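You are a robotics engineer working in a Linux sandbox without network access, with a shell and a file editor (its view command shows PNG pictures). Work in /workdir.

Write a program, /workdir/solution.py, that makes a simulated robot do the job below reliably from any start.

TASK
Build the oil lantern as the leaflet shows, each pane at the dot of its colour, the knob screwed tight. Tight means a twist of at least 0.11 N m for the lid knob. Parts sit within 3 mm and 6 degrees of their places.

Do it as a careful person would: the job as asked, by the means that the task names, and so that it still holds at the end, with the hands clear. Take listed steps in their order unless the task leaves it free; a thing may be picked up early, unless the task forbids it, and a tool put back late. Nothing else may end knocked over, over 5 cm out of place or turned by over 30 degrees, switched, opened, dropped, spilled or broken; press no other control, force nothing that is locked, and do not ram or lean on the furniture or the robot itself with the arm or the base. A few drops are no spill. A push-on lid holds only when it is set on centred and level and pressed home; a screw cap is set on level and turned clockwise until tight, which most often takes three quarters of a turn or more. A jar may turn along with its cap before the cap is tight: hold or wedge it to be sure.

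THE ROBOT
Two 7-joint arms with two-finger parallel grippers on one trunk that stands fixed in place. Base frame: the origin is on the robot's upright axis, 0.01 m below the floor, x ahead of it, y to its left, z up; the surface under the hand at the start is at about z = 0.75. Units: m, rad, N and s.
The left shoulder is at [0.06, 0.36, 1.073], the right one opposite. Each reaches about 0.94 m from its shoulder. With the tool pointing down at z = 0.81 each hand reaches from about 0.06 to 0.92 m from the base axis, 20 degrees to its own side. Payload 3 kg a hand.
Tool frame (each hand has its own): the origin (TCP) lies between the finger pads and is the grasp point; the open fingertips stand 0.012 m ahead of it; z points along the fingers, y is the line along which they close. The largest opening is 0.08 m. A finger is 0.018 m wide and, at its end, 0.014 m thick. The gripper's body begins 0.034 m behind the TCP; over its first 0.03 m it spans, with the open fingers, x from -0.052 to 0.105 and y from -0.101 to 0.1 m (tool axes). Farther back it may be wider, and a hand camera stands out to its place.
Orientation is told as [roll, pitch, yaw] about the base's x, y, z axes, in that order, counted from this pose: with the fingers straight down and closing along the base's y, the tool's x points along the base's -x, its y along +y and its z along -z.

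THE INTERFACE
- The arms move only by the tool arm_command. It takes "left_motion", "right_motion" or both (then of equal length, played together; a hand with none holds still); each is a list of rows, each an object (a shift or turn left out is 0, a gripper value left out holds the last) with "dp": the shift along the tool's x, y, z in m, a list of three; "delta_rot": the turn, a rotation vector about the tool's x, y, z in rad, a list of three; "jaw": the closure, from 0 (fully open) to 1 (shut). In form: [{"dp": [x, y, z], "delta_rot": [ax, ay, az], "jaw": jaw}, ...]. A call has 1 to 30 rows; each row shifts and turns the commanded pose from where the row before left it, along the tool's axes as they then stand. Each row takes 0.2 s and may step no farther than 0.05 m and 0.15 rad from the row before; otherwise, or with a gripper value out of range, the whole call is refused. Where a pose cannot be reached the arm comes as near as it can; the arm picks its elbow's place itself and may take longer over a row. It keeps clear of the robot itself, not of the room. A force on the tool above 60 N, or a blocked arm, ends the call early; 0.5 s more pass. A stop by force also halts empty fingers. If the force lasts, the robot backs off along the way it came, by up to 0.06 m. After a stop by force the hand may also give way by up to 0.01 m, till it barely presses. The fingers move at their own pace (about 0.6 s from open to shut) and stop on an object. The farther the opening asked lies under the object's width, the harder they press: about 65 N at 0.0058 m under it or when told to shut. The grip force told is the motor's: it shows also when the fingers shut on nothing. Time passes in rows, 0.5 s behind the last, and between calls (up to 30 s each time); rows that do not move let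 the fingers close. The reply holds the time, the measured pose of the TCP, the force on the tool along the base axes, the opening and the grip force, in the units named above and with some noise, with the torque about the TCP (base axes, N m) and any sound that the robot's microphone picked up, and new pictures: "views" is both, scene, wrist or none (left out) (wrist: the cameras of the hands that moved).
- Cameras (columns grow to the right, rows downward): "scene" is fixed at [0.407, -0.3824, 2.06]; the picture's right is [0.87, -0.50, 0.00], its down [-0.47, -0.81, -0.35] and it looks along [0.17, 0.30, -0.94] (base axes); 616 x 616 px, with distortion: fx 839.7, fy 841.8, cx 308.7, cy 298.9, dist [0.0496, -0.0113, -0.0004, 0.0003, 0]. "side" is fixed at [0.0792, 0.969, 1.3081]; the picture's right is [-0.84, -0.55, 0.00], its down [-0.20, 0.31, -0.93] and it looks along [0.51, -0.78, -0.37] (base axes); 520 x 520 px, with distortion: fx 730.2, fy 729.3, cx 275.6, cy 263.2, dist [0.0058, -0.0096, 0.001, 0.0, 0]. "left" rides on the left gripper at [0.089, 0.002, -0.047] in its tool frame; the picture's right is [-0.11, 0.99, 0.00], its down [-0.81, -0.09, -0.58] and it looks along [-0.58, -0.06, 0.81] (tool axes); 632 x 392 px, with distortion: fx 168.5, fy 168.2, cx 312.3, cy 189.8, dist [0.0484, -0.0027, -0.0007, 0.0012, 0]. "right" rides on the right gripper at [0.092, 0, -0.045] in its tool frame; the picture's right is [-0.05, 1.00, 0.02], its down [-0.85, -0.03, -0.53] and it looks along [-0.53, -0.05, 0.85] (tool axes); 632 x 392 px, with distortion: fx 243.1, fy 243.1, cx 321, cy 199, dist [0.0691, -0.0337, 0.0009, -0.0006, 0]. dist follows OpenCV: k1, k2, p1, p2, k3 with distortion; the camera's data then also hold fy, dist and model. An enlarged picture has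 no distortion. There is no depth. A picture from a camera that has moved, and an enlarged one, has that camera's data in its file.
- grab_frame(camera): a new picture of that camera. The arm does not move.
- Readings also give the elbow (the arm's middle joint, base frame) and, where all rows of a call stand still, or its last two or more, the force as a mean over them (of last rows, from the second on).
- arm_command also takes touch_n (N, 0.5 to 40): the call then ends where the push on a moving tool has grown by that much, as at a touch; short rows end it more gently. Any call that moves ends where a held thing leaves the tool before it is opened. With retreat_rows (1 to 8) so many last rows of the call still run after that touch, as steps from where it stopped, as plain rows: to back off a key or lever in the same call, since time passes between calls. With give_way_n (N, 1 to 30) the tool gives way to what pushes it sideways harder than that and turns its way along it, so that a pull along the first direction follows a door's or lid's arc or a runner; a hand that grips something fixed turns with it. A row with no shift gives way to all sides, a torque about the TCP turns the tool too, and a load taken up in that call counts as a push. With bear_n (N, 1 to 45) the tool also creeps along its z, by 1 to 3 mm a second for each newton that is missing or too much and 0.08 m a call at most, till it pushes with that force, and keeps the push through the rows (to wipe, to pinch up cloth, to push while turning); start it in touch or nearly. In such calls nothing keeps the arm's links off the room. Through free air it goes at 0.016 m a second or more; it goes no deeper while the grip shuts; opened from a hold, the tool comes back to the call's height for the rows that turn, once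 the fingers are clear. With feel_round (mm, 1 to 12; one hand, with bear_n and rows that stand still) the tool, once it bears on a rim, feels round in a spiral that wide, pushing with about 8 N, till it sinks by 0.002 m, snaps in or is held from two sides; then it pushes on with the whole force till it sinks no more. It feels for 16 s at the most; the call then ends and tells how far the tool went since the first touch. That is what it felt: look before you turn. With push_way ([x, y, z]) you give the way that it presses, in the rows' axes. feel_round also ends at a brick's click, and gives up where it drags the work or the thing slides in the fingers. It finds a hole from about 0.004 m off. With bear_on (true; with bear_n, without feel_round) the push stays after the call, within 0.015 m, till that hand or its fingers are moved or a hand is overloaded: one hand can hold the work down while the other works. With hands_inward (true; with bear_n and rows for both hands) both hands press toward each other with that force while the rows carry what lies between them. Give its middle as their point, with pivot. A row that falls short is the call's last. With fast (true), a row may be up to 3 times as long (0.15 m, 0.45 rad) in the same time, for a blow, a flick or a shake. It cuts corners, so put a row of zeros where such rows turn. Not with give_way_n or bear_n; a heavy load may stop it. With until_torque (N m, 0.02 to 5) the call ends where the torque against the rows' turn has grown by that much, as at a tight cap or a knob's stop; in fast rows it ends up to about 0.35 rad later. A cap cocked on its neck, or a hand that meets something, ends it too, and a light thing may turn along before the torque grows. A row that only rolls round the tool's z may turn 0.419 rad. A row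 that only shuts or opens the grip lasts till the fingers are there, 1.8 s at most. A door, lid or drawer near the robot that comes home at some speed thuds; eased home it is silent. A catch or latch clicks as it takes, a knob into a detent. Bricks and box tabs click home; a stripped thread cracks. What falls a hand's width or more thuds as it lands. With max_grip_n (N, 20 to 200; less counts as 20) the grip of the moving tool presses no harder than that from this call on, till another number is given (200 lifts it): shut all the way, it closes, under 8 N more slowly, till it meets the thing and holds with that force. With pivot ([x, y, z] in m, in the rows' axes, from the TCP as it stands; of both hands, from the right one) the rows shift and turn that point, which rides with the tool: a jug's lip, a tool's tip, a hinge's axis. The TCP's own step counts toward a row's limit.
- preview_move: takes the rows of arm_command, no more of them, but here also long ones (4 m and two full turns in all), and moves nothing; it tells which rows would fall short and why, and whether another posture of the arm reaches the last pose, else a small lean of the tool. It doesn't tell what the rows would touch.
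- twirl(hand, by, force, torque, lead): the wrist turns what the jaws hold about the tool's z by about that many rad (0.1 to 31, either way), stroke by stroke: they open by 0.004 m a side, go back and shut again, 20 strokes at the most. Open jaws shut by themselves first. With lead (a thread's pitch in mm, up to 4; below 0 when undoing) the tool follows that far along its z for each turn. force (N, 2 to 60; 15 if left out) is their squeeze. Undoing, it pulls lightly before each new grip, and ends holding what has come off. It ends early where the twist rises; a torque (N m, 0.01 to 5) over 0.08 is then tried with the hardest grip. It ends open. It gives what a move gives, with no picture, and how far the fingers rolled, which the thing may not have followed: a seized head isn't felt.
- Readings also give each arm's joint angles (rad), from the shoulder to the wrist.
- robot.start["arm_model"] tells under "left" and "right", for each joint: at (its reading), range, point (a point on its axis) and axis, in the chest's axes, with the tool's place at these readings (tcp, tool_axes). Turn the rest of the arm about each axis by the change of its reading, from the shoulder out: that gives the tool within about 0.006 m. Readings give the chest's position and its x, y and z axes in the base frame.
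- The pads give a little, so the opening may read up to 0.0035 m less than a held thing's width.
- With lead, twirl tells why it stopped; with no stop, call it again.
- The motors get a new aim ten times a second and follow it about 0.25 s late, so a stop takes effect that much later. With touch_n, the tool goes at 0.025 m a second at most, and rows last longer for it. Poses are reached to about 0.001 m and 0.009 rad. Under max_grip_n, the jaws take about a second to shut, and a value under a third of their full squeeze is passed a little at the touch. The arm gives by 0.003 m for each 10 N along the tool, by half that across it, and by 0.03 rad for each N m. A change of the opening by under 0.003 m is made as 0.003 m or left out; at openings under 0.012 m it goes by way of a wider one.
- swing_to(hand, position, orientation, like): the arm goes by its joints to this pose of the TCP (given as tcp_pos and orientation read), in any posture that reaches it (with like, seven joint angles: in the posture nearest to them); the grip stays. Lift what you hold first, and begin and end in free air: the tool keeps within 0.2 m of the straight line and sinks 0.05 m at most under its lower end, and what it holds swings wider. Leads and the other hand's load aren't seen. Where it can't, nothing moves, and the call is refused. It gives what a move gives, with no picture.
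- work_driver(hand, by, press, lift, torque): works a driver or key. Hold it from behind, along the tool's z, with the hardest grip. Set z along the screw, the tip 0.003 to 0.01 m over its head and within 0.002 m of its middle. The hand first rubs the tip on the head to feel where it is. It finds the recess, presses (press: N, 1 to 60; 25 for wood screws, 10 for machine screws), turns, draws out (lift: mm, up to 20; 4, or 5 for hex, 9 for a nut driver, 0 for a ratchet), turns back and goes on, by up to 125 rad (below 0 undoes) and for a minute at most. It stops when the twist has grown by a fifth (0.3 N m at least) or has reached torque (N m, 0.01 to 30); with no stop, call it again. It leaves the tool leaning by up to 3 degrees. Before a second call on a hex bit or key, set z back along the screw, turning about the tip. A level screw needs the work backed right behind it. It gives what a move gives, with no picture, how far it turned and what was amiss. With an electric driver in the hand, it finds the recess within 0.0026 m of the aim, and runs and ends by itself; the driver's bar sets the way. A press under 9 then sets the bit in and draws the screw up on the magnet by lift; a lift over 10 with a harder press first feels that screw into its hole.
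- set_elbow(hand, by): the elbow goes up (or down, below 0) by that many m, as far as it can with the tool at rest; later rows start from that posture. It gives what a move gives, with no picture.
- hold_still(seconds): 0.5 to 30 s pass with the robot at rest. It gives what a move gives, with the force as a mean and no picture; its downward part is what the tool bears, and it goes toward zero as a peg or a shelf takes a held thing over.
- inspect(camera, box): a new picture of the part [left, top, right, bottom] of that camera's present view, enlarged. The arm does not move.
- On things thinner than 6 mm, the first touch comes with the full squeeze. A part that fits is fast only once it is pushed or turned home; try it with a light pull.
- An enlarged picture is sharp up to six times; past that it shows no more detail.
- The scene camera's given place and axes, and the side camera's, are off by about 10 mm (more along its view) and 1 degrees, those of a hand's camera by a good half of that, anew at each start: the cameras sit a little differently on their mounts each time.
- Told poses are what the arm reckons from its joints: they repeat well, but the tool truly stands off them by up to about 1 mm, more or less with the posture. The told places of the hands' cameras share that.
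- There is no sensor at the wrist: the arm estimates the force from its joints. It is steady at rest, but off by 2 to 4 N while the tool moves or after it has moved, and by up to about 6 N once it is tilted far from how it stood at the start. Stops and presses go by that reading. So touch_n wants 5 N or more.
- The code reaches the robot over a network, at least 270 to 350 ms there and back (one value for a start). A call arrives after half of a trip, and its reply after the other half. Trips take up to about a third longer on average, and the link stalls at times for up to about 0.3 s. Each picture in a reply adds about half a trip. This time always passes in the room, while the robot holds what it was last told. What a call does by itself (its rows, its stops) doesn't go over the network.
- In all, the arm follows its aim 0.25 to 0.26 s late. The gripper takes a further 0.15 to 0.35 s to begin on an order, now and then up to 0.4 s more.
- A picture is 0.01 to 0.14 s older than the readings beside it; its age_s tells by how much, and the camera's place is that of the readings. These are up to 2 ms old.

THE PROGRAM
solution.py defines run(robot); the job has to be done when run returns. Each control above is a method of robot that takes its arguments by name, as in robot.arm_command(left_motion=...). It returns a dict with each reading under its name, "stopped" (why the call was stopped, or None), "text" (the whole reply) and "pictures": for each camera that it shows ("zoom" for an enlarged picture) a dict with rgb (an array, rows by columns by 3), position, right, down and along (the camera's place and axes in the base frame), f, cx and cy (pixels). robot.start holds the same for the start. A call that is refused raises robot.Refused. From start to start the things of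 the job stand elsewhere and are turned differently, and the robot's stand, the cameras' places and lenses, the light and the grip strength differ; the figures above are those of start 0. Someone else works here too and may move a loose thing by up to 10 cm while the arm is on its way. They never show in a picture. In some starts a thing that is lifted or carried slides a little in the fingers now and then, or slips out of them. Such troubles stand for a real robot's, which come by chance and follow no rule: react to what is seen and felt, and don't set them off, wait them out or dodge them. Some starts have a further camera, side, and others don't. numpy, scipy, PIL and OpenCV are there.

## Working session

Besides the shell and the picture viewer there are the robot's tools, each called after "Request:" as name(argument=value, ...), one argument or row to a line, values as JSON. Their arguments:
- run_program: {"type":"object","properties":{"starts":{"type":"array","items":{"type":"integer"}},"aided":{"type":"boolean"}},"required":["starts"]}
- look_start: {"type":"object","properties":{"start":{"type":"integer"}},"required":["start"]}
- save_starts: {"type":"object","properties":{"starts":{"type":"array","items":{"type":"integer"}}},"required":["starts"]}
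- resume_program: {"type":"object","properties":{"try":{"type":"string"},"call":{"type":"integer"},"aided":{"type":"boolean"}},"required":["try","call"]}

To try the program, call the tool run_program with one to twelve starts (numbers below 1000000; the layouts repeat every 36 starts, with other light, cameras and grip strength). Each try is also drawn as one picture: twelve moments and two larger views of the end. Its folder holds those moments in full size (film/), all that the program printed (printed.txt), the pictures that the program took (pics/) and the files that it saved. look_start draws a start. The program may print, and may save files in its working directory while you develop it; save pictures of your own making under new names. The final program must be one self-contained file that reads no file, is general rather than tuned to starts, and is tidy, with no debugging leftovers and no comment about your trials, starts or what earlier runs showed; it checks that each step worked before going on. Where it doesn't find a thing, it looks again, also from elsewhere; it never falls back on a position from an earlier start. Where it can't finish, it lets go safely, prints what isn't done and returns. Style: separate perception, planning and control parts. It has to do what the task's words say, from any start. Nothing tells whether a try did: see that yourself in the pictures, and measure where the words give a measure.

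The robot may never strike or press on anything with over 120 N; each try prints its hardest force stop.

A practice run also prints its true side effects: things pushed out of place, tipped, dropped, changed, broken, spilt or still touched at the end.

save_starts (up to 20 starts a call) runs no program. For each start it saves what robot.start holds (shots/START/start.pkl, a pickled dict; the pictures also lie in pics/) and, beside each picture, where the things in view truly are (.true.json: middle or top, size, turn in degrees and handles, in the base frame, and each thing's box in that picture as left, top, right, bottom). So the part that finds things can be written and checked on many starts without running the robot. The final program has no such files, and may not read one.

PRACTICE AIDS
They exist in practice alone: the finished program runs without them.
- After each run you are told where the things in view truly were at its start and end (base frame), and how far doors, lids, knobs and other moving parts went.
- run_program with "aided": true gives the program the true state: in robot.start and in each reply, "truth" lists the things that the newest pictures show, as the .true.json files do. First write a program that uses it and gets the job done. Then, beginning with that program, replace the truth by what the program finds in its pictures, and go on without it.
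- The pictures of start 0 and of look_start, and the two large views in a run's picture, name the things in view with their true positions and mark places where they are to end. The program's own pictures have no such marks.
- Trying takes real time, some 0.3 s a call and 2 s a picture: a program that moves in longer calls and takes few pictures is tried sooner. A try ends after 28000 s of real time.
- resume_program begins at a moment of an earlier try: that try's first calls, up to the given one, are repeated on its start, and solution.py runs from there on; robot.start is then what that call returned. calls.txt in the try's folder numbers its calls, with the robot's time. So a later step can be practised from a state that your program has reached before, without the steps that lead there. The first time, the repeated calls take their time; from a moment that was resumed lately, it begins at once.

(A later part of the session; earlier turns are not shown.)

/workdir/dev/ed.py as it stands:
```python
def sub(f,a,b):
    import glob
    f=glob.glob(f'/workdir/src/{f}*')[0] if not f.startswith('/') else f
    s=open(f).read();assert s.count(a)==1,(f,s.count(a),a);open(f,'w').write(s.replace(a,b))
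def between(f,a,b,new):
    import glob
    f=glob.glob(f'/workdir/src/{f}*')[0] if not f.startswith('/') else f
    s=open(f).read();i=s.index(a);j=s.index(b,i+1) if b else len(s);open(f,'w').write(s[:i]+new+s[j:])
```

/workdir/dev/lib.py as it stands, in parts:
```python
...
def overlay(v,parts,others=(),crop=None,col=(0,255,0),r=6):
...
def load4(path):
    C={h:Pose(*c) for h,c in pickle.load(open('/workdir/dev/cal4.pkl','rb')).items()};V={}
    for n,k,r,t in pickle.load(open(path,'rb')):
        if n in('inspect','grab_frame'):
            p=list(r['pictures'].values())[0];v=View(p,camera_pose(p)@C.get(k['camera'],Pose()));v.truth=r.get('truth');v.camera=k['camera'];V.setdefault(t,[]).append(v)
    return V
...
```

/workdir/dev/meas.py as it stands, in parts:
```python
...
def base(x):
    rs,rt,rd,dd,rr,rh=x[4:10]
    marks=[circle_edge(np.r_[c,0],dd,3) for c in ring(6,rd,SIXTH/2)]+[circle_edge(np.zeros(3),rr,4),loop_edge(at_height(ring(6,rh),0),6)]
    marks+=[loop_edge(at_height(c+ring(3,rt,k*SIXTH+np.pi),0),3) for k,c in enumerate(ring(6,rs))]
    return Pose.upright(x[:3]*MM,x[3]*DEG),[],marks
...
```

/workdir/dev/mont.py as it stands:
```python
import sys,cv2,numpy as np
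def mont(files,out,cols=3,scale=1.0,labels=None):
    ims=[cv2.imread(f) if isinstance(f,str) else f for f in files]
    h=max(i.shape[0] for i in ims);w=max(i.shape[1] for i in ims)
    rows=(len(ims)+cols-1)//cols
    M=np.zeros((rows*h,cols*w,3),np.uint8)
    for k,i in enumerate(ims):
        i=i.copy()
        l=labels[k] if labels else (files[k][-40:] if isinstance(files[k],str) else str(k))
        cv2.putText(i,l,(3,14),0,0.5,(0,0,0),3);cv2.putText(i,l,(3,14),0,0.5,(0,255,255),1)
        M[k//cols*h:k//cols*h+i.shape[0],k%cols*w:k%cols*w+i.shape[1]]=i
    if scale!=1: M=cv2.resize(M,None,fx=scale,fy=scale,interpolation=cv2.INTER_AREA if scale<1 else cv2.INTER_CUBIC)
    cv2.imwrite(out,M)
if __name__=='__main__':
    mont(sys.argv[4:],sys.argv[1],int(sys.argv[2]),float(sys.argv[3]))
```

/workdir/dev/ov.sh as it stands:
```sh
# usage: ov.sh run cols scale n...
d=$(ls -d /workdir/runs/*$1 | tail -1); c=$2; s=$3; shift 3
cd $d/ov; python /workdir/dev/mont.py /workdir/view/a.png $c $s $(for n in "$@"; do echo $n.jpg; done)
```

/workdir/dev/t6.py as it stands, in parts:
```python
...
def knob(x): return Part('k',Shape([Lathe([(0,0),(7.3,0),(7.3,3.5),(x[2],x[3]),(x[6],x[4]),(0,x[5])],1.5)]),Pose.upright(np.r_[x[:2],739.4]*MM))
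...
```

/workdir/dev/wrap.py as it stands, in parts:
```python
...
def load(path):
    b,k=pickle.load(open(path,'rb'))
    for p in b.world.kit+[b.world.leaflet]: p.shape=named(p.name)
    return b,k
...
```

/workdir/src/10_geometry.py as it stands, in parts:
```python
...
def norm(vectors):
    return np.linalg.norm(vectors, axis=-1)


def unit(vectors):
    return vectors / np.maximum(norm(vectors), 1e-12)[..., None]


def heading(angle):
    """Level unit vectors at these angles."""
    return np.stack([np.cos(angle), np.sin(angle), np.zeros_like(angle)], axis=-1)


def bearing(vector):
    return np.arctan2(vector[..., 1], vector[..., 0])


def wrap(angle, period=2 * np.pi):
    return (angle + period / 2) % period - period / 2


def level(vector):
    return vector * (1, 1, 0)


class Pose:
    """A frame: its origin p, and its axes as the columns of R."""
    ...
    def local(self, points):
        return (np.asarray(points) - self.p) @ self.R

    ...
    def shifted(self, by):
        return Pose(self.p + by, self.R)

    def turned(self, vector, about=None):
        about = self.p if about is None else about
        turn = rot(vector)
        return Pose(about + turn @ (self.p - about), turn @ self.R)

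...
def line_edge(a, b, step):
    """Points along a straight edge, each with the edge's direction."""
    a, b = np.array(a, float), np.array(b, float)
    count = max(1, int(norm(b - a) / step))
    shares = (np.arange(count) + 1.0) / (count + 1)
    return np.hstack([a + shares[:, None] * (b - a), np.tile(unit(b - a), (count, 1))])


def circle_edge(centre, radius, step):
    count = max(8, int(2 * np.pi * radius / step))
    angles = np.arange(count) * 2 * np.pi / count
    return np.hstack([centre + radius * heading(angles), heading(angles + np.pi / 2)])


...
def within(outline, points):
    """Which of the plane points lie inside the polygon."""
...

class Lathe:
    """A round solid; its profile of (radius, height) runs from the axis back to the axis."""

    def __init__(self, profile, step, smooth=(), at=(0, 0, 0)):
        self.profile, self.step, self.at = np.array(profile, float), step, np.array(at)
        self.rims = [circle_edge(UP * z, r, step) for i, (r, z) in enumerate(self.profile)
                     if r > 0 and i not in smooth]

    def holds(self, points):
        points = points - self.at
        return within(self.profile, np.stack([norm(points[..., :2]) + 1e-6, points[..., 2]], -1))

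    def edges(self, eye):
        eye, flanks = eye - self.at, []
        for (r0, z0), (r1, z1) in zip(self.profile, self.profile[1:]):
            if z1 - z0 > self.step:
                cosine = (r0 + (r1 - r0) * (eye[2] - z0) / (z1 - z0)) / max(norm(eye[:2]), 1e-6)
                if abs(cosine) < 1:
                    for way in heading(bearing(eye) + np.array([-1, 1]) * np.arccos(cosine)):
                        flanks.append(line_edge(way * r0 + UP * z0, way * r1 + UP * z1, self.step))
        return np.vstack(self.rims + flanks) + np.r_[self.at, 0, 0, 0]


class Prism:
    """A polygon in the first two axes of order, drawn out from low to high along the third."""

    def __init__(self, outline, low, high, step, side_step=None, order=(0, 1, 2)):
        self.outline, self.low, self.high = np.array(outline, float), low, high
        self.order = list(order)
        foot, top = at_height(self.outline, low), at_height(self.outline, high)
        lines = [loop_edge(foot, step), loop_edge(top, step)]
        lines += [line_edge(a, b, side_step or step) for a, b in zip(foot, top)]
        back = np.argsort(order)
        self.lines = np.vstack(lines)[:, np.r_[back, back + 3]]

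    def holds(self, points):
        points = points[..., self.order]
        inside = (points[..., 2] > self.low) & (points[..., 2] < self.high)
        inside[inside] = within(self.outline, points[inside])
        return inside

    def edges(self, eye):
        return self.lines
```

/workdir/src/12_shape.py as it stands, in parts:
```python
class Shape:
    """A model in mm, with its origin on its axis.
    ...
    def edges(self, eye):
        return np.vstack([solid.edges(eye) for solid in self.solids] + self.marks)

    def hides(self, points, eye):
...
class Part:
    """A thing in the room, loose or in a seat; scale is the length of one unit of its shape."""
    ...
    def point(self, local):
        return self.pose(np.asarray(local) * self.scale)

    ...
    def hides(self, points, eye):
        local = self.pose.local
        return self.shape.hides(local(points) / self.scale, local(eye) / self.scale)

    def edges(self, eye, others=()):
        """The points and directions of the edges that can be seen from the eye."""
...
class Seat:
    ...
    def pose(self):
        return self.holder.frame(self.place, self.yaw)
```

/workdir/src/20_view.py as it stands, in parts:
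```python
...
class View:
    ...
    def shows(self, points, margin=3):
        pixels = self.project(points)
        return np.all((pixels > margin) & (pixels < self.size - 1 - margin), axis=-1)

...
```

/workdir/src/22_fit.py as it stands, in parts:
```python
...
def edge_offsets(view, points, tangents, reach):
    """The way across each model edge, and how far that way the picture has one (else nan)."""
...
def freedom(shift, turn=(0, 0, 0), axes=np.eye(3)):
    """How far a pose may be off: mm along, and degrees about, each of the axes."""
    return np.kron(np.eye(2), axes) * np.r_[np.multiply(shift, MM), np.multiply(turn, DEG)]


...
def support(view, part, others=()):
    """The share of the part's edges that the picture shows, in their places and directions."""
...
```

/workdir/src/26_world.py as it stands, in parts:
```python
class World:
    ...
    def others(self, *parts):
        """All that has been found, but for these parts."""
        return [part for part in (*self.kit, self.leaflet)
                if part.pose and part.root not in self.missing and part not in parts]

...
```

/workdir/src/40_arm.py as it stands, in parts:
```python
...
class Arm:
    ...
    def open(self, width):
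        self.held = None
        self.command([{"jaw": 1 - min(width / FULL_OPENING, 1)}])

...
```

```bash
cd /workdir; wc $(ls -d runs/* | tail -1)/log.txt; head -110 $(ls -d runs/* | tail -1)/log.txt | cut -c1-220 | tr -s ' '
```

```text
  258  4064 21421 runs/020_start4/log.txt
 80 0 ---
 80 0 PLAN dish left cost 4.2 w52.1 tilt 7 roll 1.2 at [0.801 0.047 0.739] -> base 0.4s
 83 189 #43 see dish 0.66 d[-1.2 -0.7 -0.2] r[-0. -0. 0.] true[-0.9 -0.4 0.6] 0.1s
 85 191 #44 see dish 0.77 d[ 0. 0.6 -0.8] r[-0. 0. 0.] true[-0.9 0.2 -0.1] 0.1s
 86 193 settle [-0.1 0.3 0.2] [-0.1 0.1 0.2]
 88 196 shut dish 50.7
 90 197 #45 held dish 0.65 d[ 2.1 0.4 -0.8] r[ 0.1 -0.7 0. ] true[ 1.1 -0.7 -0.8] 0.0s
 93 206 #46 see base 0.90 d[ 0.3 0.4 -1. ] r[ 0. -0. 0.] 0.1s
 94 206 #47 held dish 0.68 d[ 0. -0.2 -0.2] r[-0.1 -0.1 0. ] true[-1.9 -1. -0.8] 0.0s
 96 209 #48 see base 0.91 d[-0. 0.3 0.1] r[0. 0. 0.] 0.1s
 97 209 #49 held dish 0.70 d[ 0.1 -0.1 -0.1] r[-0. -0.1 0. ] true[-1.6 -0.4 -1.2] 0.0s
101 214 settle [-0.5 0.2 -0.6] [-0. 0.5 0.4]
102 215 ! left [0.6486, -0.0759, 0.7733] [-0.3, 1.0, -1.0] 0.0509 stopped in row 4 (left hand): touch
103 222 ! left [0.6463, -0.076, 0.7681] [0.1, 0.6, -0.5] 0.0506 the left tool went since the first touch: [-0.002, -0.0001, -0.0053] stopped in row 2 (left hand): it sank and bears again, or is held from two sides; 
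106 225 #50 see dish 0.72 d[ 1.4 1.2 -0.3] r[ 0.4 -0.6 -0. ] true[1.7 1.1 0.7] 0.1s
106 225 PLACED dish [ 1.4 1.2 -0.3] 0.7
106 225 ---
106 225 PLAN cup left cost 2.2 w43.9 tilt 8 roll -0.5 at [0.684 0.204 0.739] -> dish 0.6s
108 230 #51 see cup 0.84 d[ 0.9 0.6 -0.4] r[ 0. -0. 0.] true[0.2 1. 0.2] 0.1s
110 232 #52 see cup 0.81 d[-0.6 -0.2 -0.2] r[ 0. 0. -0.] true[-0.4 0.8 0.1] 0.1s
111 234 settle [0.5 0.3 0.2] [-0.1 0. 0.1]
113 237 shut cup 43.0
115 238 #53 held cup 0.69 d[ 0.1 0.1 -0.4] r[-0. 0.1 0. ] true[-0.4 0.4 0.5] 0.0s
117 243 #54 see base 0.95 d[-0.3 0. -0.2] r[ 0. -0. -0.] 0.1s
118 243 #55 see dish 0.92 d[-0.8 -0.6 -0.1] r[ 0.1 -0.1 0. ] true[0.6 0.5 0.3] 0.1s
119 243 #56 held cup 0.79 d[-0.7 -0.7 -0.2] r[-0.1 0.1 -0. ] true[-0.3 0.2 -0.5] 0.0s
121 246 #57 see dish 0.88 d[-0.1 0.1 -0.2] r[-0.1 0.1 -0. ] true[0.5 0.6 0.1] 0.1s
122 246 #58 held cup 0.81 d[ 0.1 0. -0. ] r[-0. -0. -0.] true[-0.6 0.2 -0.2] 0.0s
126 251 settle [ 0.3 -0.2 0.8] [ 0.2 -0.3 -0. ]
127 253 ! left [0.6469, -0.0755, 0.7801] [0.0, -0.3, 0.3] 0.0432 stopped in row 6 (left hand): touch
130 256 #59 see cup 0.82 d[ 0.4 -0.1 0.2] r[-0.3 0.3 -0. ] true[-0.1 0.5 -1. ] 0.1s
130 256 PLACED cup [ 0.4 -0.1 0.2] 0.3
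130 256 ---
130 256 PLAN candle right cost 1.5 w35.7 tilt 7 roll -0.3 at [ 0.802 -0.358 0.739] -> cup 0.3s
134 272 #60 see candle 0.95 d[-1.9 1.2 0.3] r[-0. 0. 0.] true[ 0.2 -0.5 -0.4] 0.1s
136 274 #61 see candle 0.63 d[ 0.1 -0.2 0.4] r[-0. 0. 0.] true[ 0.3 -0.6 -0. ] 0.1s
137 276 settle [-0.2 0.1 0.1] [ 0.1 0. -0.1]
139 279 shut candle 34.0
141 280 #62 held candle 0.69 d[-0.9 -0.4 0.9] r[ 0.6 -0.9 -0. ] true[-0.9 -1.2 0.5] 0.0s
143 285 #63 see base 0.91 d[ 0.5 -0.8 0.5] r[ 0. -0. -0.] 0.1s
144 285 #64 see cup 0.93 d[-0. 0.1 0.1] r[-0.3 -0.1 -0. ] true[ 0.3 -0.2 -0.4] 0.1s
145 285 #65 held candle 0.62 d[ 0. -0.1 0. ] r[-0.1 -0. -0. ] true[ 0.4 -1.2 1.1] 0.0s
147 288 #66 see cup 0.76 d[0. 0.4 0.1] r[ 0.2 -0. 0. ] true[ 0.3 0.2 -0.3] 0.1s
148 288 #67 held candle 0.73 d[-0. -0.1 -0. ] r[-0. 0. -0.] true[ 0.3 -1.4 0.7] 0.0s
152 293 settle [ 0.4 -0.3 0.9] [-0.1 0. -0. ]
153 295 ! right [0.6462, -0.076, 0.7932] [1.2, 2.1, 1.2] 0.0341 stopped in row 9 (right hand): touch
154 313 ! right [0.6424, -0.0771, 0.7932] [1.9, -3.6, 8.1] 0.0341 the right tool went since the first touch: [-0.0037, -0.0009, 0.0001]
156 314 #68 see cup 0.84 d[-2.3 -0.1 0. ] r[0.3 0. 0. ] true[-0. 0.1 -0.3] 0.1s
157 314 #69 held candle 0.72 d[-0. 0.1 0. ] r[ 0.1 -0. 0. ] true[ 0.3 -1.3 0.4] 0.0s
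161 319 settle [ 0.2 0.7 -0.3] [ 0.5 -0.3 -0. ]
162 322 ! right [0.644, -0.0763, 0.793] [1.3, 0.2, 1.7] 0.0341 stopped in row 9 (right hand): touch
163 339 ! right [0.6448, -0.0783, 0.7927] [2.9, -0.6, 6.7] 0.0341 the right tool went since the first touch: [0.0004, -0.0015, 0.0]
165 340 #70 see cup 0.80 d[ 1.2 -0.3 0.1] r[0.1 0. 0. ] true[ 0.1 -0.3 -0.2] 0.1s
166 340 #71 held candle 0.73 d[-0. 0.1 0. ] r[ 0.2 0. -0. ] true[ 0.7 -1.8 1.3] 0.0s
170 345 settle [-0.4 -0.2 -0.1] [ 0.1 0. -0.1]
171 348 ! right [0.6455, -0.076, 0.7929] [1.6, 0.4, 2.3] 0.0341 stopped in row 9 (right hand): touch
172 365 ! right [0.644, -0.0796, 0.7926] [2.3, -0.1, 8.1] 0.0341 the right tool went since the first touch: [-0.002, -0.0032, -0.0001]
174 366 #72 see cup 0.86 d[-0.8 -0.9 -0.1] r[ 0.2 -0.1 -0. ] true[ 0.3 -0.2 -0.3] 0.1s
175 366 #73 held candle 0.71 d[-0.1 0.1 0.1] r[ 0.2 0.1 -0. ] true[-0. -1.3 0.9] 0.0s
179 371 settle [ 0.4 0.1 -0.2] [-0.1 -0.1 0.2]
180 374 ! right [0.6441, -0.0776, 0.7927] [0.7, 1.3, 0.0] 0.0341 stopped in row 9 (right hand): touch
181 391 ! right [0.6418, -0.0794, 0.7927] [3.8, 0.3, 6.0] 0.0341 the right tool went since the first touch: [-0.0027, -0.0023, 0.0003]
181 391 TROUBLE advance the candle does not go in
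181 391 ---
181 391 PLAN candle left cost 1.7 w35.7 tilt 2 roll -0.8 at [ 0.643 -0.079 0.76 ] -> cup 1.1s
186 409 #74 see candle 0.00 d[0. 0. 0.] r[0. 0. 0.] true[-1.4 0.3 1.2] 0.1s
187 409 #75 see candle 0.00 d[0. 0. 0.] r[0. 0. 0.] true[-1.4 0.3 1.2] 0.1s
187 409 TROUBLE advance the candle is not where it was
187 409 ---
191 419 #76 see base 0.92 d[-0.3 0. 0. ] r[-0. -0. 0.] 0.1s
192 419 #77 see crown 0.90 d[-0. 0. 0.1] r[-0. -0. -0.] true[ 0.4 -1.6 0.6] 0.1s
193 419 #78 see post rack 0.62 d[ 0. -0. -0.1] r[-0. -0. -0.] 0.1s
194 419 #79 see pane rack 0.69 d[0.2 0.2 0.1] r[-0. -0. 0.] 0.1s
195 419 #80 see lid 0.87 d[ 0. 0. -0.1] r[-0. 0. 0.] 0.1s
196 419 #81 see bowl 0.73 d[-0. 0. -0.] r[-0. -0. -0.] 0.1s
197 419 #82 see knob 0.75 d[ 0.1 0.1 -0. ] r[ 0. -0. 0.] 0.1s
198 419 #83 see candle 0.20 d[-0.8 -2.2 -0. ] r[0. 0. 0.] true[ 467. 1117.2 -274.7] 0.1s
199 419 #84 see candle 0.21 d[ 5.3 -1.1 -0. ] r[-0. -0. -0.] true[ 375.5 1110.3 -274.7] 0.0s
200 419 #85 see candle 0.17 d[ 2.1 3.3 -0. ] r[ 0. 0. -0.] true[ 218.7 281.1 -274.7] 0.1s
201 419 #86 see candle 0.18 d[-4.7 1.5 -0. ] r[-0. -0. 0.] true[ 640.7 1144.9 -274.7] 0.0s
202 419 #87 see candle 0.22 d[-5.8 4.5 -0. ] r[-0. -0. 0.] true[ 490.8 1042.3 -274.7] 0.0s
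205 431 #88 see candle 0.12 d[ 2.9 -2.2 0. ] r[-0. -0. 0.] true[ 10.3 967.6 -274.7] 0.0s
206 431 #89 see candle 0.10 d[ 5.2 -0.6 0. ] r[-0. -0. -0.] true[ -3.4 906.8 -274.7] 0.0s
207 431 #90 see candle 0.16 d[1.7 2.7 0. ] r[ 0. -0. -0.] true[ 33.1 900.5 -274.7] 0.0s
208 431 #91 see candle 0.10 d[ 4.8 -2.8 -0. ] r[ 0. -0. -0.] true[ 45.8 1117.4 -274.7] 0.1s
209 431 #92 see candle 0.21 d[0.6 1.9 0. ] r[-0. -0. 0.] true[ 25.6 866.1 -274.7] 0.0s
212 437 #93 see candle 0.23 d[-0.1 0.3 0. ] r[-0. -0. -0.] true[ 472.1 1118.9 -274.7] 0.1s
213 437 #94 see candle 0.16 d[-1.8 2.7 -0. ] r[0. 0. 0.] true[ 497.6 1134.1 -274.7] 0.0s
214 437 #95 see candle 0.30 d[-6.1 3.1 0. ] r[-0. 0. 0.] true[ 630.9 1022.5 -274.7] 0.1s
215 437 #96 see candle 0.26 d[ 0.6 1.9 -0. ] r[-0. 0. 0.] true[ 360.8 915.7 -274.7] 0.0s
216 437 #97 see candle 0.29 d[-0.8 -0.2 -0. ] r[-0. -0. -0.] true[ 380.2 1123.2 -274.7] 0.0s
219 443 #98 see candle 0.07 d[ 3.1 -3.6 -0. ] r[ 0. -0. -0.] true[ 476.1 623.8 -274.7] 0.1s
220 443 #99 see candle 0.21 d[ 0.9 0.2 -0. ] r[-0. 0. 0.] true[ 249.9 419.6 -274.7] 0.1s
223 447 #100 see candle 0.16 d[ 1.8 0.2 -0. ] r[ 0. 0. -0.] true[ 9.2 768.4 -274.7] 0.0s
224 447 #101 see candle 0.14 d[ 0.6 -0.3 0. ] r[-0. 0. 0.] true[ 14.4 796.7 -274.7] 0.0s
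225 447 #102 see candle 0.14 d[-4.3 -0.4 0. ] r[-0. -0. -0.] true[ 17.5 830.2 -274.7] 0.0s
226 447 #103 see candle 0.16 d[-2. -0.5 0. ] r[ 0. -0. -0.] true[ 0.6 734.1 -274.7] 0.0s
227 447 #104 see candle 0.09 d[ 5.1 -5.7 0. ] r[ 0. 0. -0.] true[ 406.1 583.3 -274.6] 0.1s
229 458 ! right [0.4536, -0.3983, 1.0215] [2.2, 0.7, 1.8] 0.0799 heard: thud, thud
231 458 #105 see candle 0.20 d[5.5 1.8 0. ] r[ 0. -0. 0.] true[164.5 349.8 737.3] 0.0s
232 458 #106 see candle 0.10 d[-4.6 3.7 -0. ] r[-0. 0. -0.] true[263.2 327.7 737.3] 0.0s
233 458 #107 see candle 0.09 d[-3.2 3.4 0. ] r[ 0. -0. -0.] true[229.4 335.4 737.3] 0.0s
234 458 #108 see candle 0.47 d[-0.9 -1.6 0. ] r[-0. -0. -0.] true[465.3 512.8 737.3] 0.1s
235 458 #109 see candle 0.12 d[-3.2 2.1 0. ] r[-0. 0. 0.] true[331.8 311.7 737.4] 0.0s
235 458 PLAN candle right cost 5.3 w35.7 tilt 23 roll -0.3 at [ 0.67 -0.247 0.739] -> cup 0.8s
237 466 #110 see candle 0.08 d[ 5.1 -4.1 -0.1] r[ 0. -0. 0.] true[465.9 503.9 874.5] 0.1s
238 466 #111 see candle 0.21 d[-24.2 -19.7 0. ] r[0. 0. 0.] true[436.7 488.3 874.6] 0.1s
238 466 TROUBLE advance the candle is not where it was
238 466 ---
241 472 #112 see base 0.92 d[-0.3 0. 0. ] r[-0. -0. 0.] 0.1s
```

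```bash
cd /workdir; python - <<'E'
import pickle
for f in ('009','010'):
  L=pickle.load(open(f'/workdir/runs/{f}_start4/x1.pkl','rb'));seen={}
  for n,k,r,t in L:
    for x in r.get('truth') or []:
        if any(s in x['name'] for s in('dish','candle')):
            v=seen.setdefault(x['name'],[]);e=(x['centre'][2],x['foot_top_z'])
            if e not in v: v.append(e)
  print(seen)
E
grep candle runs/009_start4/printed.txt | cut -c1-200;  bash dev/ov.sh 020_start4 3 0.7 44 45 49 61 62 67
```

```text
{'drip dish': [(0.746, [0.739, 0.754]), (0.765, [0.757, 0.772]), (0.915, [0.907, 0.922]), (0.917, [0.91, 0.925]), (0.783, [0.775, 0.79]), (0.766, [0.759, 0.774]), (0.757, [0.75, 0.765])], 'candle cup': [(0.75, [0.739, 0.761]), (0.77, [0.759, 0.781]), (0.914, [0.903, 0.926]), (0.914, [0.903, 0.925]), (0.798, [0.787, 0.81]), (0.782, [0.77, 0.793]), (0.781, [0.77, 0.792]), (0.765, [0.754, 0.776])], 'votive candle': [(0.755, [0.739, 0.771]), (0.775, [0.759, 0.792]), (0.911, [0.895, 0.928]), (0.912, [0.895, 0.928]), (0.813, [0.797, 0.83]), (0.797, [0.78, 0.813]), (0.797, [0.781, 0.813]), (0.774, [0.757, 0.79])]}
{'drip dish': [(0.757, [0.75, 0.765])], 'candle cup': [(0.765, [0.754, 0.776])], 'votive candle': [(0.774, [0.757, 0.79])]}
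32 candle z=0.7734  F [1.3, -0.4, 1.0] w 0.0341 35.8
39 candle z=0.7922 err [0.7 0.  8.6] [0. 0. 0.] F [1.9, -0.7, -0.4] w 0.0341 35.5 stopped in row 11 (right hand): touch
```

View /workdir/view/a.png

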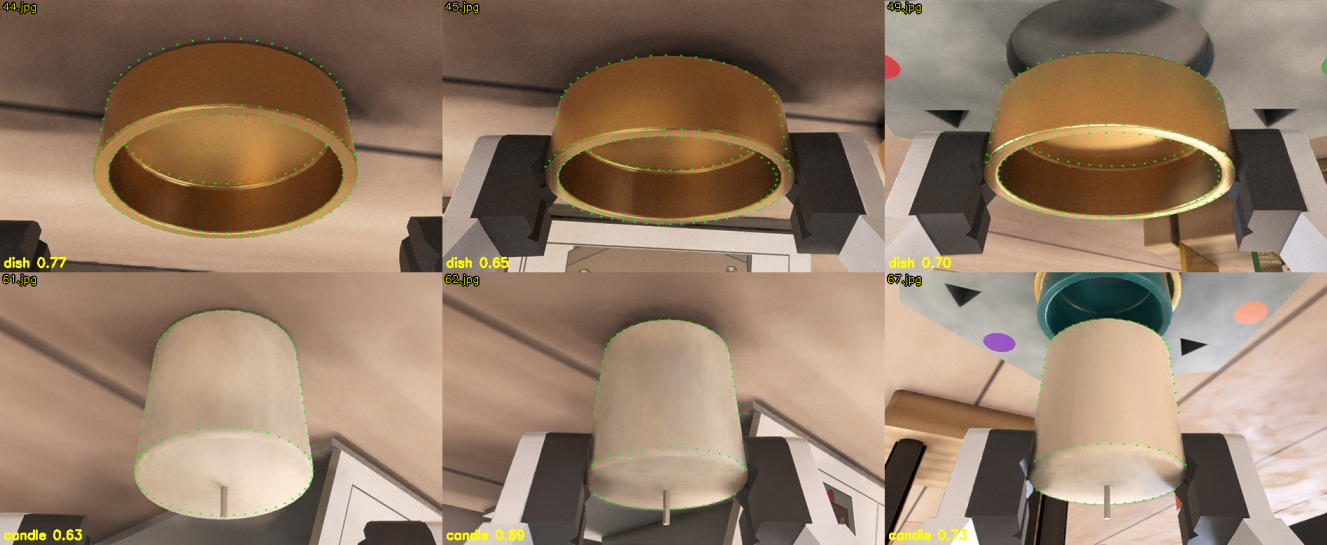

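```bash
cd /workdir/dev; cat >> lib.py <<'E'
def named(name): return globals()[(name if 'rack' in name else name.split()[-1]).upper().replace(' ','_')]
def rec(run,k):
    kind,view,(name,pose,scale,seat,ns),others,r,extra,te=pickle.load(open(glob.glob(f'/workdir/runs/{run}')[0]+f'/ov/{k}.pkl','rb'))
    return namedtuple('R','kind view part others result extra te')(kind,view,Part(name,named(name),pose,scale,seat or None),[Part(n,named(n),p,s) for n,p,s in others],r,extra,te)
def bundle(groups,shape,x0,sig,Ls=(2,1.5,1,0.7,0.5,0.5,0.4)):
    """groups: (views, pose, scale, freedom) ; shape(x)->Shape"""
    x0=np.array(x0,float)+np.random.default_rng(0).random(len(x0))*0.01;x=x0.copy();n=len(x);G=len(groups);S=np.zeros((G,6));sig=np.r_[sig,np.ones(6*G)]
    def part(g,sh): v,p,sc,F=groups[g];t=F@S[g];return Part('p',sh,p.turned(t[3:]).shifted(t[:3]),sc)
    def pts(p,v):
        E=p.shape.edges(p.pose.local(v.pose.p)/p.scale);return p.point(E[:,:3]),E[:,3:]@p.pose.R.T
    for L in Ls:
        J=[];r=[];sh=shape(x);Q=[shape(x+1e-5*e) for e in np.eye(n)]
        for g in range(G):
            p=part(g,sh)
            for v in groups[g][0]:
                P,T=pts(p,v);a,off=edge_offsets(v,P,T,L*MM);ok=np.isfinite(off)&v.shows(P,5)
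                for o in (p,*v.fingers,*getattr(v,'others',())): ok&=~o.hides(P,v.pose.p)
                j=np.zeros((len(P),n+6*G));j[:,:n]=np.array([((pts(part(g,q),v)[0]-P)*a).sum(1)/1e-5 for q in Q]).T
                j[:,n+6*g:n+6*g+6]=np.c_[a,np.cross(P-p.pose.p,a)]@groups[g][3];J.append(j[ok]/MM);r.append(off[ok]/MM)
        J=np.vstack(J);r=np.concatenate(r);dx=np.zeros(n+6*G)
        for s in np.geomspace(L/2,max(L/6,0.15),8):
            w=1/(1+((r-J@dx)/s)**2)**2/0.4**2
            dx=np.linalg.solve(J.T@(J*w[:,None])+np.diag(1/sig**2),J.T@(w*r)-np.r_[x-x0,S.ravel()]/sig**2)
        x+=dx[:n];S+=dx[n:].reshape(G,6)
    P=[part(g,shape(x)) for g in range(G)]
    print(x.round(2),'med',np.median(abs(r)).round(3),'support',[float(round(support(v,p,getattr(v,'others',())),2)) for g,p in zip(groups,P) for v in g[0]],[((g[3]@s)[:3]/MM).round(1).tolist() for g,s in zip(groups,S)])
    return [overlay(v,[p],getattr(v,'others',()),crop=420) for g,p in zip(groups,P) for v in g[0]]
E
cat > t7.py <<'E'
from lib import *
V=load4('/workdir/runs/006_start4/x1.pkl');D=[]
def groups(tag,xy,sees,helds):
    G=[([v],Pose(np.r_[xy,738.9]*MM),MM,freedom((1,1,.4))) for v in V[tag]]
    for k in sees:
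        r=rec('020*',k);p=r.result[1];p.p[2]=.7387;G.append(([r.view],p,MM,freedom((1,1,.4))))
    for k in helds:
        r=rec('020*',k);G.append(([r.view],r.part.pose,MM,freedom((.7,.7,.7),(.5,.5,0))))
    return G
def cupm(x): R,r,H,f,c,rf=x;return Shape([Lathe([(0,0),(R-c,0),(R,c),(R,H),(r,H),(rf,f),(0,f)],2,smooth=(1,))])
def cyl(x): R,H,c,d=x;return Shape([Lathe([(0,0),(R-c,0),(R,c),(R,H-d),(R-d,H),(0,H)],2,smooth=(1,3))])
D+=bundle(groups('dish',(800.8,46.8),(43,44),(45,)),cupm,[26.05,23.1,15,3,1,23],[.1,.5,.5,1,1,1])[2:]
D+=bundle(groups('cup',(685.1,203.6),(51,52),(53,)),cupm,[21.95,19,22.4,2.8,1,19],[.1,.5,.5,1,1,1])[2:]
D+=bundle(groups('candle',(800,-356.4),(60,61),(62,)),cyl,[17.85,30,.5,.5],[.2,1,1,1])[2:]
mont(D,'/workdir/view/a.png',4,0.9)
E
python t7.py
```

```text
[26.02 23.17 14.81  3.67  0.57 22.64] med 0.077 support [0.9, 0.88, 0.82, 0.9, 0.88, 0.84] [[0.9, -0.7, 0.4], [0.3, -0.9, 0.2], [0.6, -0.1, -0.1], [-0.0, 0.0, -0.4], [0.3, 0.0, -0.2], [-0.0, 0.9, -0.1]]
[22.04 19.02 22.46  3.77  1.02 18.39] med 0.068 support [0.86, 0.9, 0.9, 0.9, 0.88, 0.81] [[-0.1, -0.3, 0.2], [0.2, -0.3, 0.3], [-0.1, -0.3, 0.0], [-0.1, -0.4, -0.3], [0.1, 0.1, 0.1], [0.1, 0.3, -0.3]]
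[17.97 30.7   0.68  0.09] med 0.057 support [0.93, 0.94, 0.85, 0.96, 0.58, 0.74] [[0.6, 0.0, -0.3], [0.0, 0.4, -0.5], [0.2, 0.2, 0.1], [-0.1, -0.0, 0.4], [0.3, 0.3, 0.3], [-0.8, -0.3, 0.1]]
```

View /workdir/view/a.png

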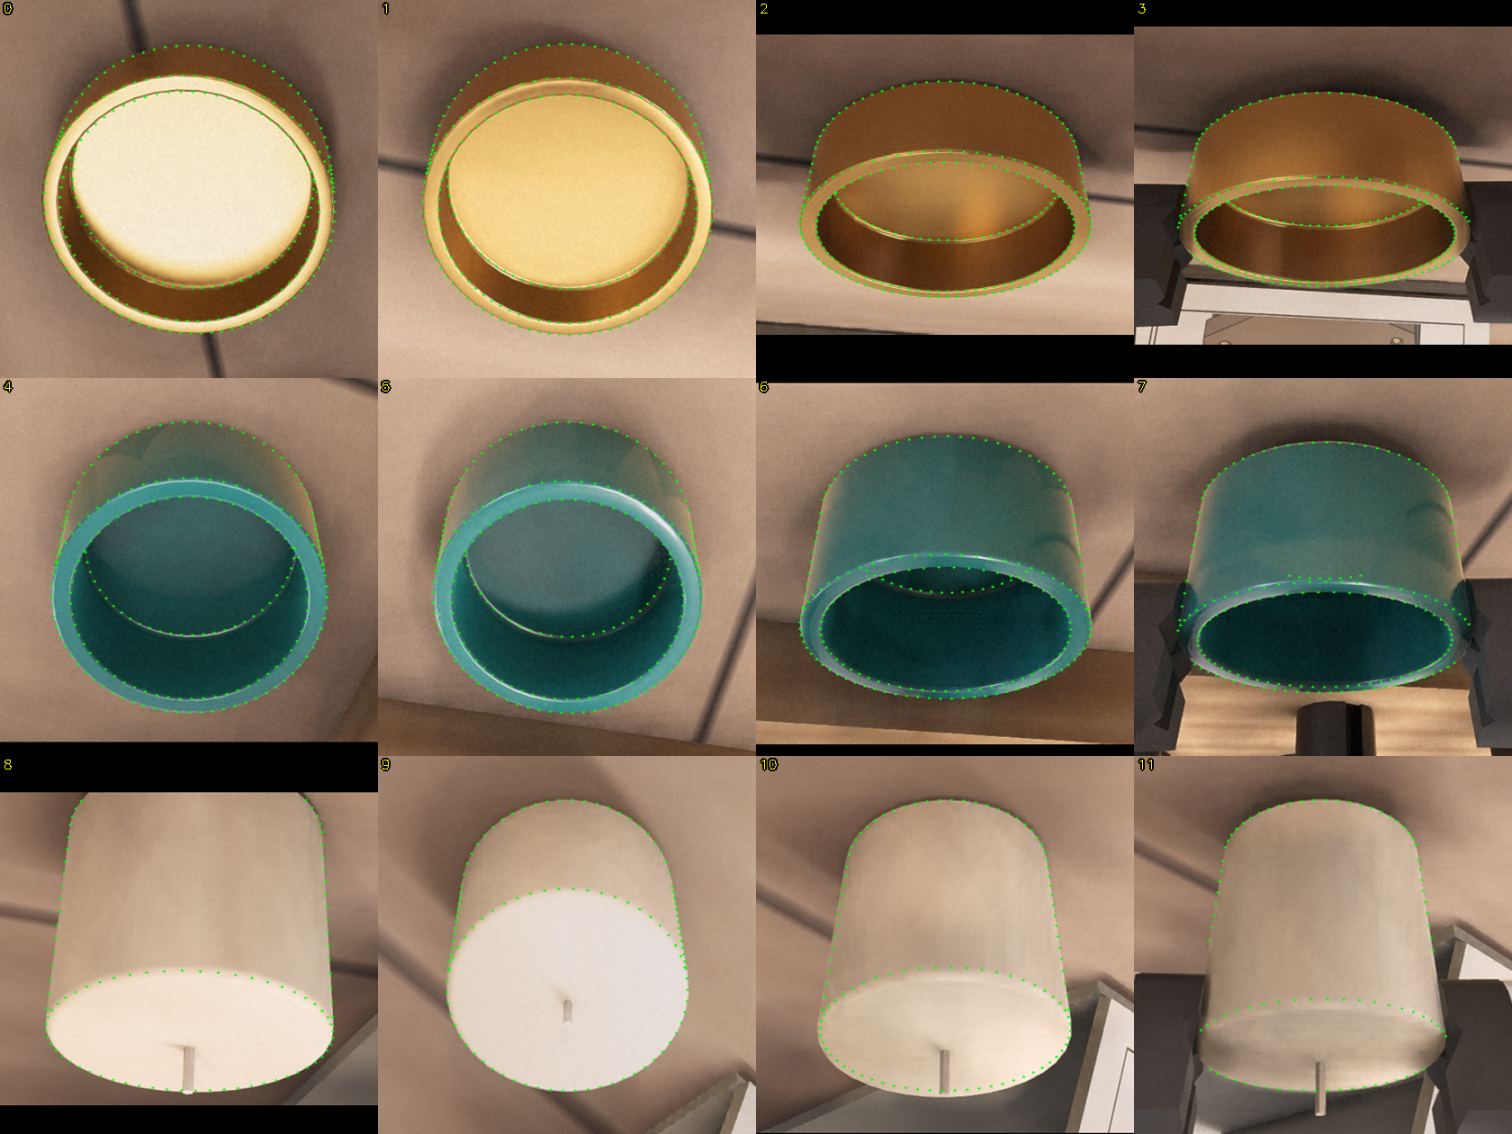

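```bash
cd /workdir/dev; python - <<'E'
from ed import *
between('10','class Lathe','class Prism','''class Lathe:
    """A round solid; its profile of (radius, height) runs from the axis back to the axis.

    The corners listed in smooth show only where they form the outline.
    """

    def __init__(self, profile, step, smooth=(), at=(0, 0, 0)):
        self.profile, self.step, self.at = np.array(profile, float), step, np.array(at)
        self.rims = {i: circle_edge(UP * z, r, step) for i, (r, z) in enumerate(profile) if r > 0}
        self.smooth = smooth

    def holds(self, points):
        points = points - self.at
        return within(self.profile, np.stack([norm(points[..., :2]) + 1e-6, points[..., 2]], -1))

    def edges(self, eye):
        eye, edges, slopes = eye - self.at, [], np.diff(self.profile, axis=0)
        for i, rim in self.rims.items():
            if i in self.smooth:
                sight = eye - rim[:, :3]
                outward = (sight * unit(level(rim[:, :3]))).sum(1)
                before, after = (dz * outward - dr * sight[:, 2] for dr, dz in slopes[i - 1:i + 1])
                rim = rim[before * after < 0]
            edges.append(rim)
        for (r, z), (dr, dz) in zip(self.profile, slopes):
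            cosine = (r + dr * (eye[2] - z) / max(dz, 1e-6)) / max(norm(eye[:2]), 1e-6)
            if dz > self.step and abs(cosine) < 1:
                for way in heading(bearing(eye) + np.array([-1, 1]) * np.arccos(cosine)):
                    foot = way * r + UP * z
                    edges.append(line_edge(foot, foot + way * dr + UP * dz, self.step))
        return np.vstack(edges) + np.r_[self.at, 0, 0, 0]


''')
E
sed -i 's/^def cyl.*/def cyl(x): R,H,c,d=x;return Shape([Lathe([(0,0),(R-c,0),(R,c),(R,H-d),(R-.29*d,H-.29*d),(R-d,H),(0,H)],2,smooth=(1,2,3,5))])/; s/\[17.85,30,.5,.5\],\[.2,1,1,1\]/[17.85,32.5,.7,2],[.2,.3,1,1]/; s/smooth=(1,))/smooth=(1,2))/; s/mont(D,/mont(D[8:],/' t7.py; python t7.py
```

```text
[26.02 23.17 14.83  3.68  0.65 22.64] med 0.076 support [0.9, 0.89, 0.82, 0.9, 0.87, 0.84] [[0.9, -0.7, 0.4], [0.4, -0.9, 0.3], [0.5, -0.1, -0.1], [-0.0, 0.0, -0.4], [0.2, 0.0, -0.2], [0.0, 0.9, -0.1]]
[22.04 19.01 22.48  3.8   1.06 18.39] med 0.067 support [0.86, 0.9, 0.9, 0.9, 0.88, 0.81] [[-0.2, -0.3, 0.1], [0.2, -0.3, 0.3], [-0.1, -0.3, 0.0], [-0.1, -0.4, -0.3], [0.1, 0.1, 0.1], [0.1, 0.3, -0.4]]
[17.89 31.84  1.87  0.72] med 0.061 support [0.9, 0.93, 0.8, 0.95, 0.73, 0.71] [[-0.0, 0.0, -0.5], [0.0, -0.2, -0.6], [-0.4, 0.2, -0.3], [-0.5, -0.4, 0.4], [-0.6, -0.5, 0.2], [-1.1, -0.5, -0.6]]
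```

View /workdir/view/a.png

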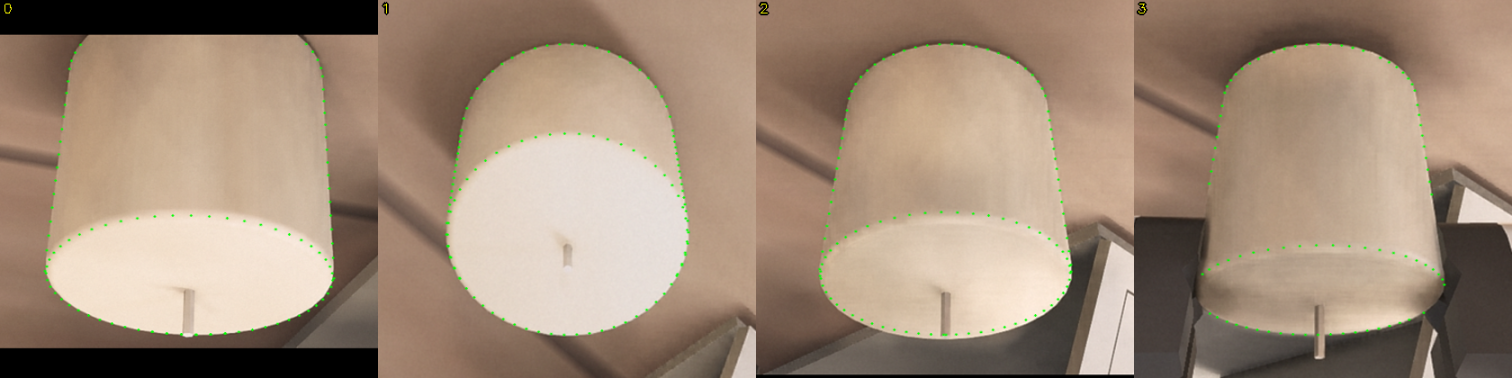

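```bash
cd /workdir/dev; sed -i 's/smooth=(1,2,3,5))/smooth=(1,2,3,4,5))/' t7.py; python t7.py | tail -1; python - <<'E'
from lib import *
import wrap
for s in (2,5):
    d=f'/workdir/runs/018_start{s}';b,_=wrap.load(glob.glob(d+'/snap/*')[0]);w=b.world
    print(w.knob.pose.p,w.table,w.leaflet.pose.local(w.knob.pose.p),[(p.name,round(norm(level(p.cloud-w.knob.pose.p)).min(),3)) for p in w.others(w.knob) if norm(level(p.cloud-w.knob.pose.p)).min()<.11],w.base.pose.p)
E
```

```text
[17.96 32.33  1.08  2.15] med 0.049 support [0.94, 0.86, 0.96, 0.96, 0.95, 0.87] [[0.4, 0.0, -0.3], [0.0, 0.2, -0.3], [0.1, 0.2, -0.4], [-0.2, -0.1, 0.3], [-0.3, -0.3, 0.7], [-0.5, -0.1, -0.8]]
[0.729 0.089 0.742] 0.7424881508299348 [-0.076  0.089 -0.   ] [('base', np.float64(0.04)), ('pane rack', np.float64(0.078)), ('yellow pane', np.float64(0.094)), ('leaflet', np.float64(0.076))] [0.632 0.016 0.742]
[0.761 0.098 0.731] 0.7313968403446035 [-0.093  0.091 -0.   ] [('base', np.float64(0.034)), ('pane rack', np.float64(0.107)), ('leaflet', np.float64(0.093))] [0.657 0.064 0.731]
```

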